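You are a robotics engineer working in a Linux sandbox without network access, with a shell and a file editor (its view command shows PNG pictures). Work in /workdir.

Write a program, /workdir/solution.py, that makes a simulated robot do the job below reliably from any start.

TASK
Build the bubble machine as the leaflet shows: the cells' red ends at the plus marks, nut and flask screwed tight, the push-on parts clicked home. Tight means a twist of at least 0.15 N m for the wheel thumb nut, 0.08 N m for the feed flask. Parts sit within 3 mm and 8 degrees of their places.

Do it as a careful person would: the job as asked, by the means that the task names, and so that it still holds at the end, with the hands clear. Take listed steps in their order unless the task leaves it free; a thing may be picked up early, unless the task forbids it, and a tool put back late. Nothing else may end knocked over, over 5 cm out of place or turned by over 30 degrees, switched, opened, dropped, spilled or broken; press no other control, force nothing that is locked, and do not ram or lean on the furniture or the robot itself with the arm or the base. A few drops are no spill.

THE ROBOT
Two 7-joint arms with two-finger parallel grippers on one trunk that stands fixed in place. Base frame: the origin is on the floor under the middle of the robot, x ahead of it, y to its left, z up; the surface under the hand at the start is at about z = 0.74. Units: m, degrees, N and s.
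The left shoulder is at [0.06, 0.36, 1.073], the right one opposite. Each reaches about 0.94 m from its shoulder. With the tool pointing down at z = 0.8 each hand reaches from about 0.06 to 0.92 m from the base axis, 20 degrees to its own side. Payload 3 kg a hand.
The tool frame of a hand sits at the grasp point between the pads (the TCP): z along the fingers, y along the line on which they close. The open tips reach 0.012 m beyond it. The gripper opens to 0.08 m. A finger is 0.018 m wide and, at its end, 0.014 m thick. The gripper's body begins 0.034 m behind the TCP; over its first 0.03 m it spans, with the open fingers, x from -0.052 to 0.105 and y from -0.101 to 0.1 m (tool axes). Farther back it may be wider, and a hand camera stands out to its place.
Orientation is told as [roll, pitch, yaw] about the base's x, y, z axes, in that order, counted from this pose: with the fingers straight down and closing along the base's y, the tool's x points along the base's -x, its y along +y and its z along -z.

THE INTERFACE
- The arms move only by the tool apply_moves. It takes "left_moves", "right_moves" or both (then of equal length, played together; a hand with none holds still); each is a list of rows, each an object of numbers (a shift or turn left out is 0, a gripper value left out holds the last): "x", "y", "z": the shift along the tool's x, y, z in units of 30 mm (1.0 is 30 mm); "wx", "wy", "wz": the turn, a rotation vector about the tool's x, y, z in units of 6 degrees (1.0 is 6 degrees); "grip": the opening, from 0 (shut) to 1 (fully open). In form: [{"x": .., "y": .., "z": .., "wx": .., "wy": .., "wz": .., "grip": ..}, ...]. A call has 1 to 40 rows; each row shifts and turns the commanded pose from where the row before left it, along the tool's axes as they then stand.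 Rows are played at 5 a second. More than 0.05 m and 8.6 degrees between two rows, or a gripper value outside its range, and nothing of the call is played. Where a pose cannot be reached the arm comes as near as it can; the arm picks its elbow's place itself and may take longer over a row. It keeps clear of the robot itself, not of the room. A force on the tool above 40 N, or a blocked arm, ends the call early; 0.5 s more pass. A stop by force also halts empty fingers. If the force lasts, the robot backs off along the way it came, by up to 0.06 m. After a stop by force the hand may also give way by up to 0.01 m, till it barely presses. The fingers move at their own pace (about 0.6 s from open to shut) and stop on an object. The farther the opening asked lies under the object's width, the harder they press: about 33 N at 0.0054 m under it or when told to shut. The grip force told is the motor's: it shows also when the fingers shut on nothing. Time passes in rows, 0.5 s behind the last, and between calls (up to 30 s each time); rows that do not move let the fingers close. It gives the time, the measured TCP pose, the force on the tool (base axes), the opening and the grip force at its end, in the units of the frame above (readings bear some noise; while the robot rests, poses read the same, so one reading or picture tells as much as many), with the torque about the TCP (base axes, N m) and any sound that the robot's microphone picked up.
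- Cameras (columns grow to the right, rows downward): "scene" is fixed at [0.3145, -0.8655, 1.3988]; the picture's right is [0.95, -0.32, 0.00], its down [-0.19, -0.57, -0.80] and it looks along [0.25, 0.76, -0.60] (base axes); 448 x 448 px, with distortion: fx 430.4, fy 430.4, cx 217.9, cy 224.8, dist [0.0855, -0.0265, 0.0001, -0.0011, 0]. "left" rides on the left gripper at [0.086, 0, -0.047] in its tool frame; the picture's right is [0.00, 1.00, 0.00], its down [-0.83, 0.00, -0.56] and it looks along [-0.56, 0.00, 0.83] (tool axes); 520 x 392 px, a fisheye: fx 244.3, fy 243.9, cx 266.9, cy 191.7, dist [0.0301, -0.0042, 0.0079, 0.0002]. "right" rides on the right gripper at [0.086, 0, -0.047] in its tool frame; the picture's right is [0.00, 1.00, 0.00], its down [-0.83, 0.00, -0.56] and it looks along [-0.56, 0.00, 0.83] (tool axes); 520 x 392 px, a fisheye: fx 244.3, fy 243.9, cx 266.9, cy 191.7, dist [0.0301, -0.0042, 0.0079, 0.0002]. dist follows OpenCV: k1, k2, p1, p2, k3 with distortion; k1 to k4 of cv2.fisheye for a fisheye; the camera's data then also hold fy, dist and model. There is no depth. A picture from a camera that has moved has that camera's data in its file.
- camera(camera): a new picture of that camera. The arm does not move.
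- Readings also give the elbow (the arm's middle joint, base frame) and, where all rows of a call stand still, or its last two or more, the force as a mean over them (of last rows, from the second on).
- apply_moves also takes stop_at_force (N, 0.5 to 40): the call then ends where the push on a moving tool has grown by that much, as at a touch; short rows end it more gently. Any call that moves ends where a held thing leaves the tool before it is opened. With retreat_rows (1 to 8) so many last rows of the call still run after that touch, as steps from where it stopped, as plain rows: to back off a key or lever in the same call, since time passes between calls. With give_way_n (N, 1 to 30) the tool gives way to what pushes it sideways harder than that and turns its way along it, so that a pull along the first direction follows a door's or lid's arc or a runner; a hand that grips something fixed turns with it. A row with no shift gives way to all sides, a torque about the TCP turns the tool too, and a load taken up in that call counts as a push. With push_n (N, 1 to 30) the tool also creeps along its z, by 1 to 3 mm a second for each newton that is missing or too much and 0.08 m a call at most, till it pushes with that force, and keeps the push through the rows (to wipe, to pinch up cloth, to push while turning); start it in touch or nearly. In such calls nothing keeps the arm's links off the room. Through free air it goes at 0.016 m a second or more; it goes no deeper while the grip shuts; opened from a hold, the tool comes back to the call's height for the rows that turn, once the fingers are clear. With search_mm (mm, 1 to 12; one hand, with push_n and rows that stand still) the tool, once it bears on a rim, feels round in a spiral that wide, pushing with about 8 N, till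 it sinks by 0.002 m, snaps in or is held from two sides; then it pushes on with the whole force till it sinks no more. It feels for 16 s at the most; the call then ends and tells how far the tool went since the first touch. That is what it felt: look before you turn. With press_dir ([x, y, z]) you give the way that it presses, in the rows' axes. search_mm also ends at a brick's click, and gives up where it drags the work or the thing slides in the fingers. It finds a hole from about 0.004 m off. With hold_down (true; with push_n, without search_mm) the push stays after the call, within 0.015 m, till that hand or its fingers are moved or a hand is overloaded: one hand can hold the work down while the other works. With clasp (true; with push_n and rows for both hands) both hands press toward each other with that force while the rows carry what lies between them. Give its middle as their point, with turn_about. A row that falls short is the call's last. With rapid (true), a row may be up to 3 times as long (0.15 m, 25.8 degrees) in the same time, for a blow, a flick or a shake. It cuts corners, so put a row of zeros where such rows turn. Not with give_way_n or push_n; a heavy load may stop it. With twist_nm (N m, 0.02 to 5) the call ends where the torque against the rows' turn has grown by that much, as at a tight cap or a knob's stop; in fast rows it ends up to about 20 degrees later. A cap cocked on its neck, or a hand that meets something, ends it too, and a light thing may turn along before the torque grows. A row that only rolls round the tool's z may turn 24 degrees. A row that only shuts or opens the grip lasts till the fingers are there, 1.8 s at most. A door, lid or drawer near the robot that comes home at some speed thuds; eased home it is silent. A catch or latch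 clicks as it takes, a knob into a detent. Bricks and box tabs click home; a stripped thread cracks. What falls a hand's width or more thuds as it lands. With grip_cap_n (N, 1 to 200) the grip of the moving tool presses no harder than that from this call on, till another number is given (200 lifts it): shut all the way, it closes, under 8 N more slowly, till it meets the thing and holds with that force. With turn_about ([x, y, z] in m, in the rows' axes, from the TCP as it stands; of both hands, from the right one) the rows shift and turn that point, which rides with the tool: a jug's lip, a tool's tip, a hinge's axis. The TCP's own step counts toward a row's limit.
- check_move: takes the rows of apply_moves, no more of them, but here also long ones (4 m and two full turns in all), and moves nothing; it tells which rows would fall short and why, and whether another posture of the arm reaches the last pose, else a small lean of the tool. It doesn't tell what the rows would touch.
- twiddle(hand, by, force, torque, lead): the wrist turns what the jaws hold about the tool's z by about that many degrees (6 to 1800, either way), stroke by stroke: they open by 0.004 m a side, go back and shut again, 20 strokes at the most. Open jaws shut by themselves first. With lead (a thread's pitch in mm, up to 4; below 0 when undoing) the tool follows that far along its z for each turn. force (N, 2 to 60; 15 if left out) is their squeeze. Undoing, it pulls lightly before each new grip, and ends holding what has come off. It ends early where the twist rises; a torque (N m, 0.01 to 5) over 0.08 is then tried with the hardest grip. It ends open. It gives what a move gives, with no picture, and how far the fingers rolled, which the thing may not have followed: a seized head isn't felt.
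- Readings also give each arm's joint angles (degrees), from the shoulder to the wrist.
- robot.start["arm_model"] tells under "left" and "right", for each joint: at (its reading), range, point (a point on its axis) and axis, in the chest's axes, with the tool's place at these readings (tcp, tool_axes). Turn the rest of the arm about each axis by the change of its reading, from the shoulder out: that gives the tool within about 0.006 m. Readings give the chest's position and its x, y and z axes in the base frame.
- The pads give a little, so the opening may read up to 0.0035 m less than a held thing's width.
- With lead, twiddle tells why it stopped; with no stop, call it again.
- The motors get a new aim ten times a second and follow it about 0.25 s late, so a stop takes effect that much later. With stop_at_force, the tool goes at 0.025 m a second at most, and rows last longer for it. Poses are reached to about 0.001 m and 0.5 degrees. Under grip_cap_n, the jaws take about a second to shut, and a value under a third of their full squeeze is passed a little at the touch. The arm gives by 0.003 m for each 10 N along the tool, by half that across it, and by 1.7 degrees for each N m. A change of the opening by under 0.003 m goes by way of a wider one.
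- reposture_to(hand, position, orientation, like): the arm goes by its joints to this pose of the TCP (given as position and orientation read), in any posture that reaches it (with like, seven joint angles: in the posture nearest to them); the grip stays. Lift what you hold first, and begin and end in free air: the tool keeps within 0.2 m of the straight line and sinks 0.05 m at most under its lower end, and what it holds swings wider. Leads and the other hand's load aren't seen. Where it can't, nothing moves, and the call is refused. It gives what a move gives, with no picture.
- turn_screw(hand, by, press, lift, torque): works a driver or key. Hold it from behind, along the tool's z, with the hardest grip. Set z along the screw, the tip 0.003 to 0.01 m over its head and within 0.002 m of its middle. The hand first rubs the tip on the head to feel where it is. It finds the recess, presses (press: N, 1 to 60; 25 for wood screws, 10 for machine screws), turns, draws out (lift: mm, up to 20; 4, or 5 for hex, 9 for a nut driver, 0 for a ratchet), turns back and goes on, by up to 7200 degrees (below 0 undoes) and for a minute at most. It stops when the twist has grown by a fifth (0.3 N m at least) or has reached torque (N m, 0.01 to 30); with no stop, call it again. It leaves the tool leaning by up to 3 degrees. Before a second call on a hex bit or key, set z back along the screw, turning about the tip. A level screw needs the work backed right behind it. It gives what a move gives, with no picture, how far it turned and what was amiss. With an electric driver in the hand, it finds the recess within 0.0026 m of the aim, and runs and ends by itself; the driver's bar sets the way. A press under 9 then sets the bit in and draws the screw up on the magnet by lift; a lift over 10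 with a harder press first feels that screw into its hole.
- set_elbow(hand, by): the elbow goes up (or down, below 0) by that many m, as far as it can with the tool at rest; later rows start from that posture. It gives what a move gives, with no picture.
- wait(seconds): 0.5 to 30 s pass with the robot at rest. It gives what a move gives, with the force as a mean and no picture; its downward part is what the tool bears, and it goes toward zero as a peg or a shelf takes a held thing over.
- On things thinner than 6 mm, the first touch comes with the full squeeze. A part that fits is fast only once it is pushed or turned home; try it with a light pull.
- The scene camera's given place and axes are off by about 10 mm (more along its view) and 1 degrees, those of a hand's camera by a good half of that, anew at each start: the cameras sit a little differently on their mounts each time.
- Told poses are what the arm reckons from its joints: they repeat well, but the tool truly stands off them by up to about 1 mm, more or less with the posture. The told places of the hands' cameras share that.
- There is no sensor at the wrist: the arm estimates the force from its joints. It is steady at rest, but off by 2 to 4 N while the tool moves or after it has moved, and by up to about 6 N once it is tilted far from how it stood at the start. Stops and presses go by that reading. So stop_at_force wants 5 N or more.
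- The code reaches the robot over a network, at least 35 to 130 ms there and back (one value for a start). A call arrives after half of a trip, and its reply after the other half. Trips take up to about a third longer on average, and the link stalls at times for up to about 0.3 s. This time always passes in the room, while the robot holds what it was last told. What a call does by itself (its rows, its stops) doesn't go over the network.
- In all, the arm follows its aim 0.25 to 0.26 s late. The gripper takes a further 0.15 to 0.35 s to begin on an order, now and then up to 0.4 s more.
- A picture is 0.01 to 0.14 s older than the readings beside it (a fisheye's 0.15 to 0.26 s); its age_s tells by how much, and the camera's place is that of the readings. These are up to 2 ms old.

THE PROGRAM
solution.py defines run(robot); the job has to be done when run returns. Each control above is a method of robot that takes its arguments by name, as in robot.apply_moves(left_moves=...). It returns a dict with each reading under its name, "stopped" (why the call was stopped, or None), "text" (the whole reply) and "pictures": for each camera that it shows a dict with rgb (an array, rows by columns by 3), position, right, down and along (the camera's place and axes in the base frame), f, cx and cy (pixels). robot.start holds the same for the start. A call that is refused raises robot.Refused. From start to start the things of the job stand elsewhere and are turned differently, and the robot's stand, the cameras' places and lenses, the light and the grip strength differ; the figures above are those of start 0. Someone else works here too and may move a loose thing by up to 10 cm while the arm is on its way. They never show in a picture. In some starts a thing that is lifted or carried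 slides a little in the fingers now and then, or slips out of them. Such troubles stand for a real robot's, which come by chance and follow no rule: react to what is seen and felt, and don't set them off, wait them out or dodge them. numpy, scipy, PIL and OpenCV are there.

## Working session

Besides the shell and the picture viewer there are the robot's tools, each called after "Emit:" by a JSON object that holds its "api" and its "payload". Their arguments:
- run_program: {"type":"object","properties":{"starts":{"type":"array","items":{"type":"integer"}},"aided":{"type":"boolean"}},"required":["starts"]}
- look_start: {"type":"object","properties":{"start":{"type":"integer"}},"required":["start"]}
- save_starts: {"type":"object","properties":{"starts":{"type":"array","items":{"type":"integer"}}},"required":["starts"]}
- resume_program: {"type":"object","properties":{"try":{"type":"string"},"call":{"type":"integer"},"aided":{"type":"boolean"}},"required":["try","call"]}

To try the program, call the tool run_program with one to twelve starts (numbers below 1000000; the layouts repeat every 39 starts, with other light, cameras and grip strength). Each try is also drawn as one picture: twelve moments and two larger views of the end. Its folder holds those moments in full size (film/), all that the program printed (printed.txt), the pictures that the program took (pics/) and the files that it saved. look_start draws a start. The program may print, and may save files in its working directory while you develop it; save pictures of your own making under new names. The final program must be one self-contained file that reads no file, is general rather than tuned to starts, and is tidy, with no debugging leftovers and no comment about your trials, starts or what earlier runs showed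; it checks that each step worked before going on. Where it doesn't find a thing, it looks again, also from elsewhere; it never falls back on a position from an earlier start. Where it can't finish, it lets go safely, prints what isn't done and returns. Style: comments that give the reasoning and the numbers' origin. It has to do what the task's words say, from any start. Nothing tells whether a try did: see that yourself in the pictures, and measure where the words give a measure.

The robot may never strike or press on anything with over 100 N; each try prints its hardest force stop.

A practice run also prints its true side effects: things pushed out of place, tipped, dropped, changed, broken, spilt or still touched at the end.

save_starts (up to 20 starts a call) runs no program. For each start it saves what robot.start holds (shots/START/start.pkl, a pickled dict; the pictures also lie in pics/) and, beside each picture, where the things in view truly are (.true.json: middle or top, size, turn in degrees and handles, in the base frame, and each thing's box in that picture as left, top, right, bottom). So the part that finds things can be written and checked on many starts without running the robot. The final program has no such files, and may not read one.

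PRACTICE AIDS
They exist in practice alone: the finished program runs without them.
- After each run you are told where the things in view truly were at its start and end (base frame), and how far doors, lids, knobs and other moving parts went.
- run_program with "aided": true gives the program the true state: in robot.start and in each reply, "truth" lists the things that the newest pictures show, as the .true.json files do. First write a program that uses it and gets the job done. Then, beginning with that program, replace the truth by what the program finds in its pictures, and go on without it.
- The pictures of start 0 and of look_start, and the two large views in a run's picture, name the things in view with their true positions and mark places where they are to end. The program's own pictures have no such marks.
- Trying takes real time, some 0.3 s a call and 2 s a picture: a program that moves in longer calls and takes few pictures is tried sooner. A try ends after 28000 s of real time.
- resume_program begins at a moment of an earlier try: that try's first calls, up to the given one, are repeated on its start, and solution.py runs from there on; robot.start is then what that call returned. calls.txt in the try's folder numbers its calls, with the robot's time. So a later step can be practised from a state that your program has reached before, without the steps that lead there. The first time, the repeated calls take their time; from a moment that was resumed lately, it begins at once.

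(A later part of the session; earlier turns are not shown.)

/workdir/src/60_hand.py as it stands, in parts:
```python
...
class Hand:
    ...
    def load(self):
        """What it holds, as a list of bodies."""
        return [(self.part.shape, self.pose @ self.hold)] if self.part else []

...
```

```bash
cd /workdir; cat dev/rec.py dev/gym.py dev/drops.py dev/build.py dev/ed.py dev/st.py dev/k3.py dev/k2.py dev/s1.py dev/s2.py dev/p1.py dev/p2.py dev/n.sh dev/dv.py; ls runs | tail -50; df -h /workdir | tail -1
```

```text
import pickle as _pk
import random as _rnd
DEV=dict(drop=0.0,undo=False,armed=None,dropped=set(),undone=set())
class Recorder:
    """development only: logs every call and reply"""
    def __init__(s,robot):
        s._r=robot;s.Refused=robot.Refused;s.start=robot.start;s._f=open('log.pkl','wb');s._put('start',{},robot.start)
        DEV['rng']=_rnd.Random(str(robot.start['left_position'])+str(robot.start['pictures']['left']['f'])+str(DEV.get('salt')));DEV['aided']='truth' in robot.start;DEV['mode']=DEV['rng'].randrange(12)
    def _put(s,name,kw,r):
        r=dict(r)
        if r.get('pictures'): r['pictures']={c:{k:v for k,v in p.items() if k!='rgb'} for c,p in r['pictures'].items()}
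        _pk.dump((name,kw,r),s._f);s._f.flush()
    def __getattr__(s,name):
        def call(**kw):
            a=DEV['armed'];hit=False
            if a and a[0].part is not a[2]: a=DEV['armed']=None
            if a and name=='apply_moves' and a[0].side+'_moves' in kw and 'push_n' not in kw:
                key=a[0].side+'_moves';rows=[dict(r) for r in kw[key]];i=a[1];a[1]-=len(rows)
                if i<len(rows):
                    i=min(i,30);rows=(rows[:i+5]+[{} for _ in range(9)])[:i+9];rows[i]['grip']=min(1,(a[0].width+7)/80);rows[i+2]['grip']=0.
                    kw=dict(kw,**{key:rows});kw.pop('stop_at_force',None) if i==0 else 0;DEV['armed']=None;hit=True;DEV['dropped'].add(a[2])
            r=getattr(s._r,name)(**kw);Recorder.n=getattr(Recorder,"n",0)+1
            if hit and r['stopped'] and a[0].side+'_grasp_force' in r and abs(r[a[0].side+'_gripper_width']*1000-a[0].width)<1: hit=False
            if hit: r['text']+='\n(dev) the held thing left the tool';note('DROP',a[2].kind,np.array(r[a[0].side+'_position'])*1000)
            s._put(name,kw,r)
            if name=='camera': DEV['truth']=r.get('truth',[])
            return r
        return call
def arm_drop(hand):
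    if hand.part not in DEV['dropped'] and DEV['rng'].random()<DEV['drop']: DEV['armed']=[hand,DEV['rng'].randrange(3,42),hand.part]
def hub_truth(hand):
    if not DEV['aided']: return ''
    hand.robot.camera(camera='scene');T={t['name']:t for t in DEV['truth']}
    return 'hub %s'%wrap(T['wheel hub']['yaw']-T['machine base']['yaw'],60) if 'wheel hub' in T and 'machine base' in T else 'hub ?'
def dev_undo(part):
    if DEV['undo'] and part not in DEV['undone'] and DEV['mode']%4==['nut','flask'].index(part.kind): DEV['undone'].add(part);return 5
    return 1
def dev_skip(bench,step):
    kind,parent,seats=step;note('SKIP',kind)
    if not DEV['drop'] or kind in ('dish','gearbox','hub','arm'): return False
    part=min((p for p in bench.parts if p.kind==kind and p.loose),key=lambda p:p.pose is not None);n=min(seats)
    part.parent,part.number=parent,n;bench.place(part,parent.pose@seats[n]);return True
def dev_end(f):
    if DEV['undo']: f.straighten_wheel()
def _fmt(x):
    if isinstance(x,(float,np.floating)): return '%.2f'%x
    if isinstance(x,tuple): return ' '.join(map(_fmt,x))
    if isinstance(x,np.ndarray): return '['+' '.join('%.1f'%v if abs(x).max()>1.2 or len(x)!=3 else '%.2f'%v for v in x.ravel())+']'
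    return str(x)
_NOTES=[]
def note(*a):
    if not _NOTES: _NOTES.append(open('notes.txt','w'))
    _NOTES[0].write('%3d '%getattr(Recorder,'n',0)+' '.join(map(_fmt,a))+'\n');_NOTES[0].flush()
def extra(r): return ' | '.join(l for l in r['text'].split('\n') if l and not l.startswith(('left_','right_','clock','chest')) and 'joints allow' not in l)
NAMES=dict(cell='battery cell',hub='wheel hub',wand='bubble wand')
def dev_truth(kind,point):
    ts=[t for t in DEV.get('truth',[]) if t['name']==KINDS[kind].name]
    t=min(ts,key=lambda t:np.linalg.norm(np.array(t['centre'])-point),default=None)
    return None if t is None else dict(centre=np.array(t['centre']),tilt=t['tilt'],yaw=t['yaw'])
_look=Hand.look
def _look2(s):
    v=_look(s);v.n=Recorder.n;return v
Hand.look=_look2
def dev_state(bench): return [(t.kind,t.pose,t.last_seen,None if t.parent is None else t.parent.kind,t.number) for t in (bench.base,bench.leaflet,*bench.parts)]
def dev_dump(what,**kw):
    with open('state.pkl','ab') as f: _pk.dump((what,Recorder.n,kw),f)
def dev_finds(bench,thing,views,spot,finds):
    t=dev_truth(thing.kind,spot);O=bench.bodies([thing]);F=sorted(((evidence(views,thing.shape,p,O),m,p) for m,p in finds if m>.4),key=lambda f:-f[0])
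    dev_dump('identify',state=dev_state(bench),index=bench.parts.index(thing),views=[v.n for v in views],spot=spot,truth=t,finds=finds)
    seen=[]
    for e,m,p in F:
        if all(np.dot(p[:3,2],q[:3,2])<.95 for q in seen) and len(seen)<3: seen.append(p);note('    find',thing.kind,e,m,carry(p,thing.shape.middle)/MM,lean_of(p))
    if t: note('    truth',t['centre']/MM,t['tilt'],t['yaw'])
_choose=Fitter.choose_errand
def _choose2(s,*a,**k):
    dev_dump('choose',state=dev_state(s.bench),top=(s.bench.top,s.bench.inside) if not DEV.get('top') else None,failures=list(s.bench.failures));DEV['top']=1
    return _choose(s,*a,**k)
Fitter.choose_errand=_choose2
def _gym(self):
    bench,rng=self.bench,DEV['rng']
    for part in bench.parts:
        if part.pose is None: self.find(part,False)
    order=[p for p in bench.parts if p.loose and p.pose is not None];rng.shuffle(order)
    weight=dict(wand=.6,cell=.7,hub=.8);order.sort(key=lambda p:-rng.random()*weight.get(p.kind,1))
    for part in order:
        if self.hands[0].readings['clock']>DEV['until']: break
        try: _event(self,part,rng)
        except Trouble as t:
            note('TROUBLE gym',t)
            for h in self.hands: h.part=None;self.free(h)
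        if part.pose is None: part.last_seen=None
    before=bench.base.pose;bench.place(bench.base,shifted(before,np.array([rng.uniform(-.06,.06),rng.uniform(-.07,.07),0]))@upright(0,0,0,rng.uniform(-25,25)))
    self.find_base();note('BASE again',twist_of(inverse(before)@bench.base.pose)/MM)
def _event(self,part,rng):
    bench=self.bench
    for p in bench.parts:
        if p.pose is None and p.last_seen is not None: self.find(p,False)
    if part.pose is None: return
    P=Planner(self.hands,bench,part);hand=self.hands[int(part.middle[1]>0)];opts=[]
    for g in relay_grasps(part.kind):
        if g.cost<12:
            st=P.best_stop(hand,part.pose,g,TAKING)
            if st.cost<5 and not st.blockers: opts.append((180-lean_of(st.tool)+rng.uniform(0,50),g,st))
    if not opts: return note('GYM no take',part.kind)
    _,g,st=max(opts,key=lambda o:o[0]);cloud=KDTree(bench.cloud([part]));spots=[p for c,p in P.spots(hand)];onbase=rng.random()<.25
    sign=np.sign((inverse(st.tool)[:3,2])[0]+1e-6)
    for _ in range(200):
        p=carry(bench.base.pose,np.array([rng.uniform(-.12,.09),rng.uniform(-.06,.06),.02])) if onbase else rng.choice(spots)
        tool=tool_pose(p,hand.easy_yaw(p)+rng.uniform(-90,90),rng.choice((-1,1))*rng.uniform(35,58))
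        if np.sign(inverse(tool)[0,2])==sign: continue
        low=carry(tool@g.hold,part.shape.skin)[:,2].min();tool=raised(tool,p[2]+rng.uniform(.035,.07)-low);tool=shifted(tool,(p-carry(tool@g.hold,part.shape.middle))*(1,1,0))
        if P.rate(hand,tool,g.width,(14,)).cost<4 and cloud.query(carry(tool@g.hold,part.shape.skin))[0].min()>.015: break
    else: return note('GYM no drop',part.kind)
    note('GYM',part.kind,hand.side,180-lean_of(st.tool),g.width,'->',lean_of(tool@g.hold),'base' if onbase else 'table')
    if not self.take(Errand(hand,part,g,st,Stop(0,tool))): return
    self.lift(hand);self.go(hand,tool);hand.part=None;hand.play([hand.aim],g.width+14);part.lose(carry(tool@g.hold,part.shape.middle));self.free(hand)
    for k in range(6):
        if part.pose is None: self.find(part,False)
        if part.pose is None: return note('RESULT',part.kind,'lost')
        dev_dump('gym',state=dev_state(bench),index=bench.parts.index(part),top=(bench.top,bench.inside),failures=list(bench.failures))
        seats=dict(enumerate(t.pose for t in bench.machine(part.kind) if t.kind==part.kind))
        e=next_errand(self.hands,bench,[part],None if part in bench.strays() else seats)
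        if e is None: return note('RESULT',part.kind,'no errand',lean_of(part.pose),part.middle/MM)
        if e.number is not None:
            if k: self.look_at(part.middle,.15)
            t=dev_truth(part.kind,part.middle)
            return note('RESULT',part.kind,'ready',k,'truth',t and t['tilt'],t and (t['centre']-part.middle)/MM)
        self.carry_out(e)
    note('RESULT',part.kind,'gave up')
DEV.update(until=1200,salt=2)
Fitter.build=_gym
DEV.update(drop=0.3,undo=True,salt=1)
"""usage: build.py [upto] [extra files...]  -> solution.py"""
import sys,glob,os
upto=sys.argv[1] if len(sys.argv)>1 else '99'
parts=[open(f).read().strip('\n') for f in sorted(glob.glob('/workdir/src/*.py')) if os.path.basename(f)[:2]<=upto]
parts+=[open('/workdir/dev/'+f).read().strip('\n') for f in sys.argv[2:]]
open('/workdir/solution.py','w').write('\n\n\n'.join(parts)+'\n')
def sub(p,a,b,n=1):
    p='/workdir/src/'+p+'.py';s=open(p).read();assert s.count(a)>=1,(p,a);open(p,'w').write(s.replace(a,b) if n==0 else s.replace(a,b,n))
def between(p,a,b,new):
    p='/workdir/src/'+p+'.py';s=open(p).read();i=s.index(a);j=s.index(b,i) if b else len(s);open(p,'w').write(s[:i]+new+s[j:])
from dv import *
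def records(run):
    out=[]
    with open(f'/workdir/runs/{run}/state.pkl','rb') as f:
        while True:
            try: out.append(pickle.load(f))
            except EOFError: return out
records=functools.cache(records)
def bench_of(state,top=None):
    W=Bench();T=[W.base,W.leaflet,*W.parts]
    for t,(k,pose,last,par,num) in zip(T,state): t.pose,t.last_seen,t.number=pose,last,num
    for t,(k,pose,last,par,num) in zip(T,state):
        if par: t.parent=W.named(par);t.seat=inverse(t.parent.pose)@t.pose
    if top: W.top,W.inside=top
    return W
def hands():
    H=[Hand.__new__(Hand) for _ in 'rl'];H[0].side,H[1].side='right','left';return H
def crop(v,point,half=.035,size=260,gain=1.2,text=''):
    c=v.project(point);w=2*half/np.linalg.norm(point-v.eye)*244;k=size/w
    M=np.array([[k,0,size/2-k*c[0]],[0,k,size/2-k*c[1]]]);im=cv2.warpAffine(np.clip(v.rgb[:,:,::-1]*gain,0,255).astype(np.uint8),M,(size,size),flags=cv2.INTER_CUBIC)
    cv2.putText(im,text,(3,14),0,.45,(255,255,0),1);return im
from st import *
import time
def gymstate(a):
    r,n=a.split(':');run='011_start'+r
    rec=min((x for x in records(run) if x[0]=='gym'),key=lambda x:abs(x[1]-int(n)))[2];W=bench_of(rec['state'],rec['top']);return W,W.parts[rec['index']]
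def say(e):
    if e is None: return 'NONE'
    return f'{e.part.kind} {"mount" if e.number is not None else "relay"} {e.hand.side[0]} {e.take.cost:.1f}+{e.leave.cost:.1f} room {e.take.room:.1f} tilt {180-lean_of(e.take.tool):.0f}>{180-lean_of(e.leave.tool):.0f} w{e.grasp.width} tcp{(inverse(e.grasp.hold)[:3,3]/MM).round(0)} lean {lean_of(e.grasp.released):.0f}>{lean_of(e.grasp.rest):.0f} to {e.end[:2,3].round(2)} blk {[b.kind for b in e.take.blockers]} {[b.kind for b in e.leave.blockers]}'
if __name__=='__main__':
  for a in sys.argv[1:]:
    W,p=gymstate(a);H=hands();t=time.time();P=Planner(H,W,p);print(a,p.kind,(p.middle/MM).round(),round(lean_of(p.pose)),'stray',p in W.strays(),'endings',len(P.endings))
    for h in H:
        T=by_cost(P.best_stop(h,p.pose,g,TAKING) for g in relay_grasps(p.kind));print('   ',h.side,'takes',len(T),[(round(s.cost,1),[b.kind for b in s.blockers]) for s in T[:4]],'spots',[(round(c,1),q[:2].round(2).tolist()) for c,q in P.spots(h,2)])
    for e in by_cost(P.relays())[:2]: print('   ',say(e))
    print('   =>',say(next_errand(H,W,[p],None)),'%.0fs'%(time.time()-t))
from st import *
"""the identify records of some (run,n): close views with the chosen pose"""
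ims=[];A=sys.argv[1:]
for a in A:
    r,n=a.split(':');run='011_start'+r
    rec=min((x for x in records(run) if x[0]=='identify'),key=lambda x:abs(x[1]-int(n)))[2];W=bench_of(rec['state']);t=W.parts[rec['index']]
    V=[viewat(run,k) for k in rec['views']];O=W.bodies([t])
    ok=[p for m,p in rec['finds'] if m>SURE] or [max(rec['finds'],key=lambda f:f[0])[1]];p=max(ok,key=lambda p:evidence(V,t.shape,p,O))
    for v in (V*3)[:3]: ims.append(over(v,t.shape,p,O,f'{a} {t.kind} {lean_of(p):.0f} {max(m for m,_ in rec["finds"]):.2f}',size=260))
save(ims,6)
from dv import *
import time,sys
G['note']=lambda *a:print('  ',*[np.round(x,2) if not isinstance(x,str) else x for x in a]) if 'search' not in a[0] or VERB else 0
G['dev_finds']=lambda *a:None
VERB=0
def surveyed(run):
    n=int([l for l in open(f'/workdir/runs/{run}/notes.txt') if 'search' in l][0].split()[0])
    V=[viewat(run,k) for k in cams(run,0,n)];W=Bench();W.base.pose=calib(run)['base'];W.leaflet.pose=find_leaflet(V,W.base.pose);W.chart_top(V);t=time.time();W.search(V)
    T={}
    for k in [0]+cams(run,0,n):
        for t_ in readlog(run)[k][2].get('truth',[]): T[t_['name'],tuple(np.round(t_['centre'][:2],2))]=t_
    out=[]
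    for p in W.parts:
        ts=[t_ for (nm,_),t_ in T.items() if nm==KINDS[p.kind].name]
        if p.pose is None:
            if ts: out.append((p.kind,'doubt' if p.last_seen is not None else 'MISSING'))
            elif p.last_seen is not None: out.append((p.kind,'false doubt'))
        else:
            d=min([np.linalg.norm((np.array(t_['centre'])-p.middle)[:2]) for t_ in ts],default=9)/MM
            if d>3: out.append((p.kind,round(d,1)))
    print(run,'%.0fs'%(time.time()-t),out);return W
if __name__=='__main__':
    for r in sys.argv[1:]: surveyed('010_start'+r)
from s1 import *
run='010_start1';W=surveyed(run)
def mount(upto):
    for g in W.machine(upto):
        p=next(p for p in W.parts if p.kind==g.kind and p.loose);k,par,seats=W.open_step();p.parent,p.number=par,min(seats);W.place(p,g.pose)
mount('motor')
C=cams(run,236,262);print(C);V=[viewat(run,n) for n in C];fan=W.named('fan');fan.lose(np.array([.508,.11,.85]))
t=time.time();s=W.locate(fan,V[:2],fan.last_seen);print(s,time.time()-t)
t=time.time();W.identify(fan,V[:3],s);print(fan.pose,time.time()-t)
t=time.time();print(W.locate(W.named('nut'),V),time.time()-t)
F=Fitter.__new__(Fitter);F.bench=W;H=Hand.__new__(Hand);H.side='left';H.part=None;H.aim=tool_pose((.4,.5,1.06),0)
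for part in (None,W.named('duct')):
    H.part=part;H.hold=inverse(tool_pose((0,0,.05),0));
    if part: H.aim=tool_pose((.4,.3,.82),0)
    t=time.time();L=F.route(H,tool_pose((.55,-.3,.85),-60));print(time.time()-t,np.array([p[2,3] for p in L]).round(3));P=H.path([H.aim,*L],STEADY);print(len(P),max(gap(a,b)[0] for a,b in zip(P,P[1:])),max(gap(a,b)[1] for a,b in zip(P,P[1:])))
from cal5 import *
import time,lib
g=globals();g['note']=lambda *a:None
def layout(run):
    f=f'lay_{run}.pkl'
    W=Bench();W.base.pose,W.leaflet.pose,W.top,P=pickle.load(open(f,'rb'))
    for p,q in zip(W.parts,P): p.pose=q
    W.inside=np.full(len(W.top),.2)
    return W
def hands():
    H=[Hand.__new__(Hand) for _ in 'rl'];H[0].side,H[1].side='right','left';return H
def do(W,e):
    if e.number is not None:
        e.part.parent=W.open_step()[1];e.part.number=e.number;W.place(e.part,e.end)
        return f'{e.part.kind}:{e.hand.side[0]}{e.take.cost:.0f}+{e.leave.cost:.0f}'
    m=carry(e.end,e.part.shape.middle);back=carry(e.grasp.hold,e.part.shape.middle)
    s=f'[{e.part.kind} {e.hand.side[0]}{e.take.cost:.0f}+{e.leave.cost:.0f} {e.part.middle[:2].round(2)}>{m[:2].round(2)} {180-lean_of(e.take.tool):.0f}>{180-lean_of(e.leave.tool):.0f} w{e.grasp.width} {lean_of(e.grasp.released):.0f}>{lean_of(e.grasp.rest):.0f}]'
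    e.part.pose=settled(e.part.kind,e.end@inverse(e.grasp.released)@e.grasp.rest);return s
def simulate(W):
    F=Fitter.__new__(Fitter);F.hands=hands();F.bench=W;out=[];t0=time.time();n=0
    while (step:=W.open_step()) and n<40:
        e=F.choose_errand(*step,foresee=step[0] in('gearbox','hub'));n+=1
        if e is None: out.append(step[0].upper()+'!NONE');break
        out.append(do(W,e))
    print('%.0fs'%(time.time()-t0),*out)
if __name__=='__main__':
    for run in RUNS5:
        W=layout(run);print(run);simulate(W)
from p1 import *
print([p.kind for p in layout('005_start9').parts if p.pose is None])
for kind in sys.argv[1:] or KINDS:
    if kind in FIXTURES: continue
    t=time.time();n=len(relay_grasps(kind));print(kind,n,'%.1fs'%(time.time()-t))
    for way in KINDS[kind].rests[1:]:
        W=layout('005_start8');H=hands();p=W.named(kind)
        for q in W.parts:
            if q is not p: q.pose=None
        p.pose=resting(kind,way,.55,-.35,40);seats={0:[g for g in W.machine(kind) if g.kind==kind][0].pose};out=[];t=time.time()
        for i in range(4):
            e=next_errand(H,W,[p],seats)
            if e is None: out.append('NONE');break
            if e.number is not None: out.append('OK');break
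            tcp=inverse(e.grasp.hold)[:3,3]/MM;s=do(W,e);out.append(s[:1]+s.split(' ')[1]+' '+s.split(']')[2]+' tcp%s]'%tcp.round(0))
        print('    ',way,'%.0fs'%(time.time()-t),*out)
#!/bin/bash
# n.sh run a b
awk -v a=$2 -v b=$3 '$1>=a && $1<=b' /workdir/runs/$1/notes.txt | cut -c1-${4:-170}; echo ----
"""views and truth from a run's log, with today's source"""
from lib import *
import re,functools
globals().update(G:=loadsrc())
from replay import readlog as _rl,picfiles
from mont import mont
cv2.setNumThreads(1)
readlog=functools.cache(_rl)
@functools.cache
def calib(run):
    out={}
    for l in open(f'/workdir/runs/{run}/notes.txt'):
        if 'calibrated' in l:
            w=l.split();v=[float(x) for x in re.findall(r'-?\d+\.\d+',l)];out[w[2]]=nudge(np.array(v[5:11])*MM);out['base']=upright(v[1]*MM,v[2]*MM,TABLE_Z,v[4])
    return out
def toolpose(r,s): return frame(r[s+'_position'],Rotation.from_euler('xyz',r[s+'_orientation'],degrees=True).as_matrix()@HAND_DOWN)
@functools.lru_cache(60)
def viewat(run,n):
    lg=readlog(run);s=lg[n][1]['camera'];r=lg[n-1][2];p=dict(lg[n][2]['pictures'][s],rgb=cv2.imread(picfiles(run)[n,s])[:,:,::-1].copy())
    L=Lens(p);L.error=calib(run)[s];v=View(p,L,toolpose(r,s),r[s+'_gripper_width']);v.n=n;return v
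def cams(run,a=0,b=10**9): return [n for n,l in enumerate(readlog(run)) if a<=n<=b and l[0]=='camera' and l[1]['camera']!='scene']
def truth(run,n,name): return [t for t in readlog(run)[n][2].get('truth',[]) if name in t['name'] and 'rack' not in t['name'] and 'stand' not in t['name']]
def over(v,shape,pose,others=(),text='',size=390,gain=1.3,dots=True):
    e=Edges(v,shape,pose,others);e.search(pose,2);ok=(abs(e.misses(pose))<1)&(e.trust>.15) if len(e.points) else []
    c=v.project(carry(pose,shape.middle));w=2.3*shape.radius/np.linalg.norm(carry(pose,shape.middle)-v.eye)*244+10;k=size/w
    M=np.array([[k,0,size/2-k*c[0]],[0,k,size/2-k*c[1]]]);im=cv2.warpAffine(np.clip(v.rgb[:,:,::-1]*gain,0,255).astype(np.uint8),M,(size,size),flags=cv2.INTER_CUBIC)
    if dots and len(e.points):
        for p,t in zip(v.project(carry(pose,e.points))@M[:,:2].T+M[:,2],ok): cv2.circle(im,(int(p[0]*8),int(p[1]*8)),8,(0,255,255) if t else (0,0,255),-1,cv2.LINE_AA,3)
    cv2.putText(im,text,(3,14),0,.45,(255,255,0),1);return im
def save(ims,cols=4): mont(ims,'/workdir/v/a.png',cols)
003_start0
004_start0
005_start16
005_start23
005_start3
005_start33
005_start8
005_start9
006_start9
007_start33
007_start9
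008_start9
009_start0
009_start23
009_start6
009_start8
010_start1
010_start11
010_start20
010_start25
010_start26
010_start37
010_start4
010_start9
011_start10
011_start12
011_start13
011_start15
011_start17
011_start19
011_start2
011_start22
011_start24
011_start27
011_start5
011_start7
/dev/vda        252G  2.7G   79G   4% /
```

```bash
cd /workdir; grep -h -A1 " short" runs/01[01]_*/notes.txt | cut -c1-330 | head -60; grep -H "RESULT" runs/011_*/notes.txt | grep -v ready | cut -c6-140; cd dev; python - <<'E'
import numpy as np
R=np.load('q1.npy');np.set_printoptions(suppress=True,linewidth=200)
ok=R[:,5]==0
for name,k in (('010',ok&(R[:,0]==0)),('011',ok&(R[:,0]==1))):
  print(name,k.sum());print(np.percentile(abs(R[k,6:13]-R[k,13:]),[50,90,99,99.9,100],axis=0).round())
E
```

```text
439   short 257.10  [61.2 23.8 2.9 87.9 -1.3 68.4 -18.0]
443   hover 0.95 [-0.35 -0.25 0.00] 0.02
--
717   short 275.34 left hand out of reach, approached as far as the arm can: row 28 (row 28: the arm would meet the other arm; short by 0.011 m and 2.0 degrees) [64.6 37.4 13.8 71.3 -47.8 77.7 -76.4]
718   short 276.08 left hand out of reach, approached as far as the arm can: row 2 (row 2: the arm would meet the other arm; short by 0.011 m and 2.0 degrees) [64.7 37.4 13.8 71.2 -47.7 77.8 -76.4]
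718 TROUBLE the left hand couldn't reach its goal
--
721   short 276.08 left hand out of reach, approached as far as the arm can: row 2 (row 2: the arm would meet the other arm; short by 0.011 m and 2.0 degrees) [64.7 37.4 13.8 71.2 -47.7 77.8 -76.4]
722   short 276.08 left hand out of reach, approached as far as the arm can: row 2 (row 2: the arm would meet the other arm; short by 0.011 m and 2.0 degrees) [64.7 37.4 13.8 71.2 -47.7 77.8 -76.4]
722 TROUBLE the left hand couldn't reach its goal
--
725   short 276.08 left hand out of reach, approached as far as the arm can: row 2 (row 2: the arm would meet the other arm; short by 0.011 m and 2.0 degrees) [64.7 37.4 13.8 71.2 -47.7 77.8 -76.4]
726   short 276.08 left hand out of reach, approached as far as the arm can: row 2 (row 2: the arm would meet the other arm; short by 0.011 m and 2.0 degrees) [64.7 37.4 13.8 71.2 -47.7 77.8 -76.4]
726 TROUBLE the left hand couldn't reach its goal
--
729   short 276.08 left hand out of reach, approached as far as the arm can: row 2 (row 2: the arm would meet the other arm; short by 0.011 m and 2.0 degrees) [64.7 37.4 13.8 71.2 -47.7 77.8 -76.4]
730   short 276.08 left hand out of reach, approached as far as the arm can: row 2 (row 2: the arm would meet the other arm; short by 0.011 m and 2.0 degrees) [64.7 37.4 13.8 71.2 -47.7 77.8 -76.4]
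730 TROUBLE the left hand couldn't reach its goal
--
733   short 276.08 left hand out of reach, approached as far as the arm can: row 2 (row 2: the arm would meet the other arm; short by 0.011 m and 2.0 degrees) [64.7 37.4 13.8 71.2 -47.7 77.8 -76.4]
734   short 276.08 left hand out of reach, approached as far as the arm can: row 2 (row 2: the arm would meet the other arm; short by 0.011 m and 2.0 degrees) [64.7 37.4 13.8 71.2 -47.7 77.8 -76.4]
734 TROUBLE the left hand couldn't reach its goal
--
737   short 276.08 left hand out of reach, approached as far as the arm can: row 2 (row 2: the arm would meet the other arm; short by 0.011 m and 2.0 degrees) [64.7 37.4 13.8 71.2 -47.7 77.8 -76.4]
738   short 276.08 left hand out of reach, approached as far as the arm can: row 2 (row 2: the arm would meet the other arm; short by 0.011 m and 2.0 degrees) [64.7 37.4 13.8 71.2 -47.7 77.8 -76.4]
738 TROUBLE the left hand couldn't reach its goal
--
741   short 276.08 left hand out of reach, approached as far as the arm can: row 2 (row 2: the arm would meet the other arm; short by 0.011 m and 2.0 degrees) [64.7 37.4 13.8 71.2 -47.7 77.8 -76.4]
742   short 276.08 left hand out of reach, approached as far as the arm can: row 2 (row 2: the arm would meet the other arm; short by 0.011 m and 2.0 degrees) [64.7 37.4 13.8 71.2 -47.7 77.8 -76.4]
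742 TROUBLE the left hand couldn't reach its goal
--
745   short 276.08 left hand out of reach, approached as far as the arm can: row 2 (row 2: the arm would meet the other arm; short by 0.011 m and 2.0 degrees) [64.7 37.4 13.8 71.2 -47.7 77.8 -76.4]
746   short 276.08 left hand out of reach, approached as far as the arm can: row 2 (row 2: the arm would meet the other arm; short by 0.011 m and 2.0 degrees) [64.7 37.4 13.8 71.2 -47.7 77.8 -76.4]
746 TROUBLE the left hand couldn't reach its goal
--
749   short 276.08 left hand out of reach, approached as far as the arm can: row 2 (row 2: the arm would meet the other arm; short by 0.011 m and 2.0 degrees) [64.7 37.4 13.8 71.2 -47.7 77.8 -76.4]
750   short 276.08 left hand out of reach, approached as far as the arm can: row 2 (row 2: the arm would meet the other arm; short by 0.011 m and 2.0 degrees) [64.7 37.4 13.8 71.2 -47.7 77.8 -76.4]
750 TROUBLE the left hand couldn't reach its goal
--
753   short 276.08 left hand out of reach, approached as far as the arm can: row 2 (row 2: the arm would meet the other arm; short by 0.011 m and 2.0 degrees) [64.7 37.4 13.8 71.2 -47.7 77.8 -76.4]
754   short 276.08 left hand out of reach, approached as far as the arm can: row 2 (row 2: the arm would meet the other arm; short by 0.011 m and 2.0 degrees) [64.7 37.4 13.8 71.2 -47.7 77.8 -76.4]
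754 TROUBLE the left hand couldn't reach its goal
--
757   short 276.08 left hand out of reach, approached as far as the arm can: row 2 (row 2: the arm would meet the other arm; short by 0.011 m and 2.0 degrees) [64.7 37.4 13.8 71.2 -47.7 77.8 -76.4]
758   short 276.08 left hand out of reach, approached as far as the arm can: row 2 (row 2: the arm would meet the other arm; short by 0.011 m and 2.0 degrees) [64.7 37.4 13.8 71.2 -47.7 77.8 -76.4]
758 TROUBLE the left hand couldn't reach its goal
--
142   short 11.38 left hand out of reach, approached as far as the arm can: row 16 (row 16: the arm is stretched; short by 0.012 m and 0.0 degrees) [-1.6 68.7 -7.1 28.2 6.9 83.3 -98.0]
143   short 12.29 left hand out of reach, approached as far as the arm can: row 3 (row 3: the arm is stretched; short by 0.012 m and 0.0 degrees) [-1.6 66.0 -5.7 32.9 5.0 81.2 -97.7]
146   search cover 0.56 [1152.7 419.0 755.8] 90.00
--
311   short 260.15  [12.7 -14.4 40.1 132.3 10.7 59.2 -54.4]
315   hover 0.90 [0.91 0.72 0.00] 0.21
--
127   short 42.50 left hand out of reach, approached as far as the arm can: row 1 (row 1: joint 5 at its end (1 is at the shoulder); short by 0.007 m and 0.0 degrees) [-76.1 76.7 71.4 138.2 -163.7 46.0 -87.1]
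129   elbow left 0.31 0.31 0.20
130   short 41.20 left hand out of reach, approached as far as the arm can: row 1 (row 1: joint 5 at its end (1 is at the shoulder); short by 0.005 m and 0.0 degrees) [-76.2 77.2 71.3 138.2 -163.9 46.2 -87.5]
130 TROUBLE gym the left hand couldn't reach its goal
--
423   short 13.21 right hand out of reach, approached as far as the arm can: row 1 (row 1: joint 6 at its end (1 is at the shoulder); short by 0.016 m and 1.0 degrees) [2.6 41.5 27.0 126.2 -2.8 -32.2 -21.3]
011_start10/notes.txt:215 RESULT motor lost
011_start10/notes.txt:369 RESULT cell lost
011_start12/notes.txt:252 RESULT motor lost
011_start12/notes.txt:488 RESULT gearbox no errand 91.07 [837.9 196.9 752.1]
011_start13/notes.txt:175 RESULT nut gave up
011_start15/notes.txt:365 RESULT motor lost
011_start17/notes.txt:390 RESULT motor lost
011_start17/notes.txt:511 RESULT wand no errand 24.95 [541.6 -33.4 771.5]
011_start17/notes.txt:542 RESULT fan no errand 130.92 [423.8 409.4 753.3]
011_start17/notes.txt:725 RESULT cell gave up
011_start2/notes.txt:140 RESULT motor lost
011_start2/notes.txt:203 RESULT arm no errand 0.00 [559.5 26.7 766.1]
011_start2/notes.txt:420 RESULT wand lost
011_start2/notes.txt:581 RESULT cell lost
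011_start22/notes.txt:154 RESULT motor lost
011_start22/notes.txt:372 RESULT cell lost
011_start24/notes.txt:485 RESULT wick gave up
011_start24/notes.txt:567 RESULT duct no errand 90.20 [768.0 38.9 768.6]
011_start24/notes.txt:592 RESULT flask lost
011_start5/notes.txt:109 RESULT fan no errand 180.00 [578.8 379.5 751.8]
011_start5/notes.txt:143 RESULT arm no errand 0.00 [517.4 -1.5 766.8]
011_start5/notes.txt:562 RESULT cell gave up
011_start7/notes.txt:285 RESULT motor lost
010 3851
[[ 14.   1.  13.   0.  13.   1.   9.]
 [ 31.   5.  32.   1.  30.   4.  20.]
 [130.  64. 135.  11.  72.  22. 304.]
 [144.  98. 146.  14. 189.  37. 310.]
 [155. 112. 156.  18. 291.  49. 311.]]
011 3698
[[ 20.   2.  23.   1.  14.   2.   9.]
 [134.  71. 132.   4.  58.  18.  42.]
 [155. 121. 153.  10. 310.  49. 283.]
 [162. 140. 162.  27. 332.  61. 329.]
 [166. 145. 164.  36. 341.  66. 338.]]
```

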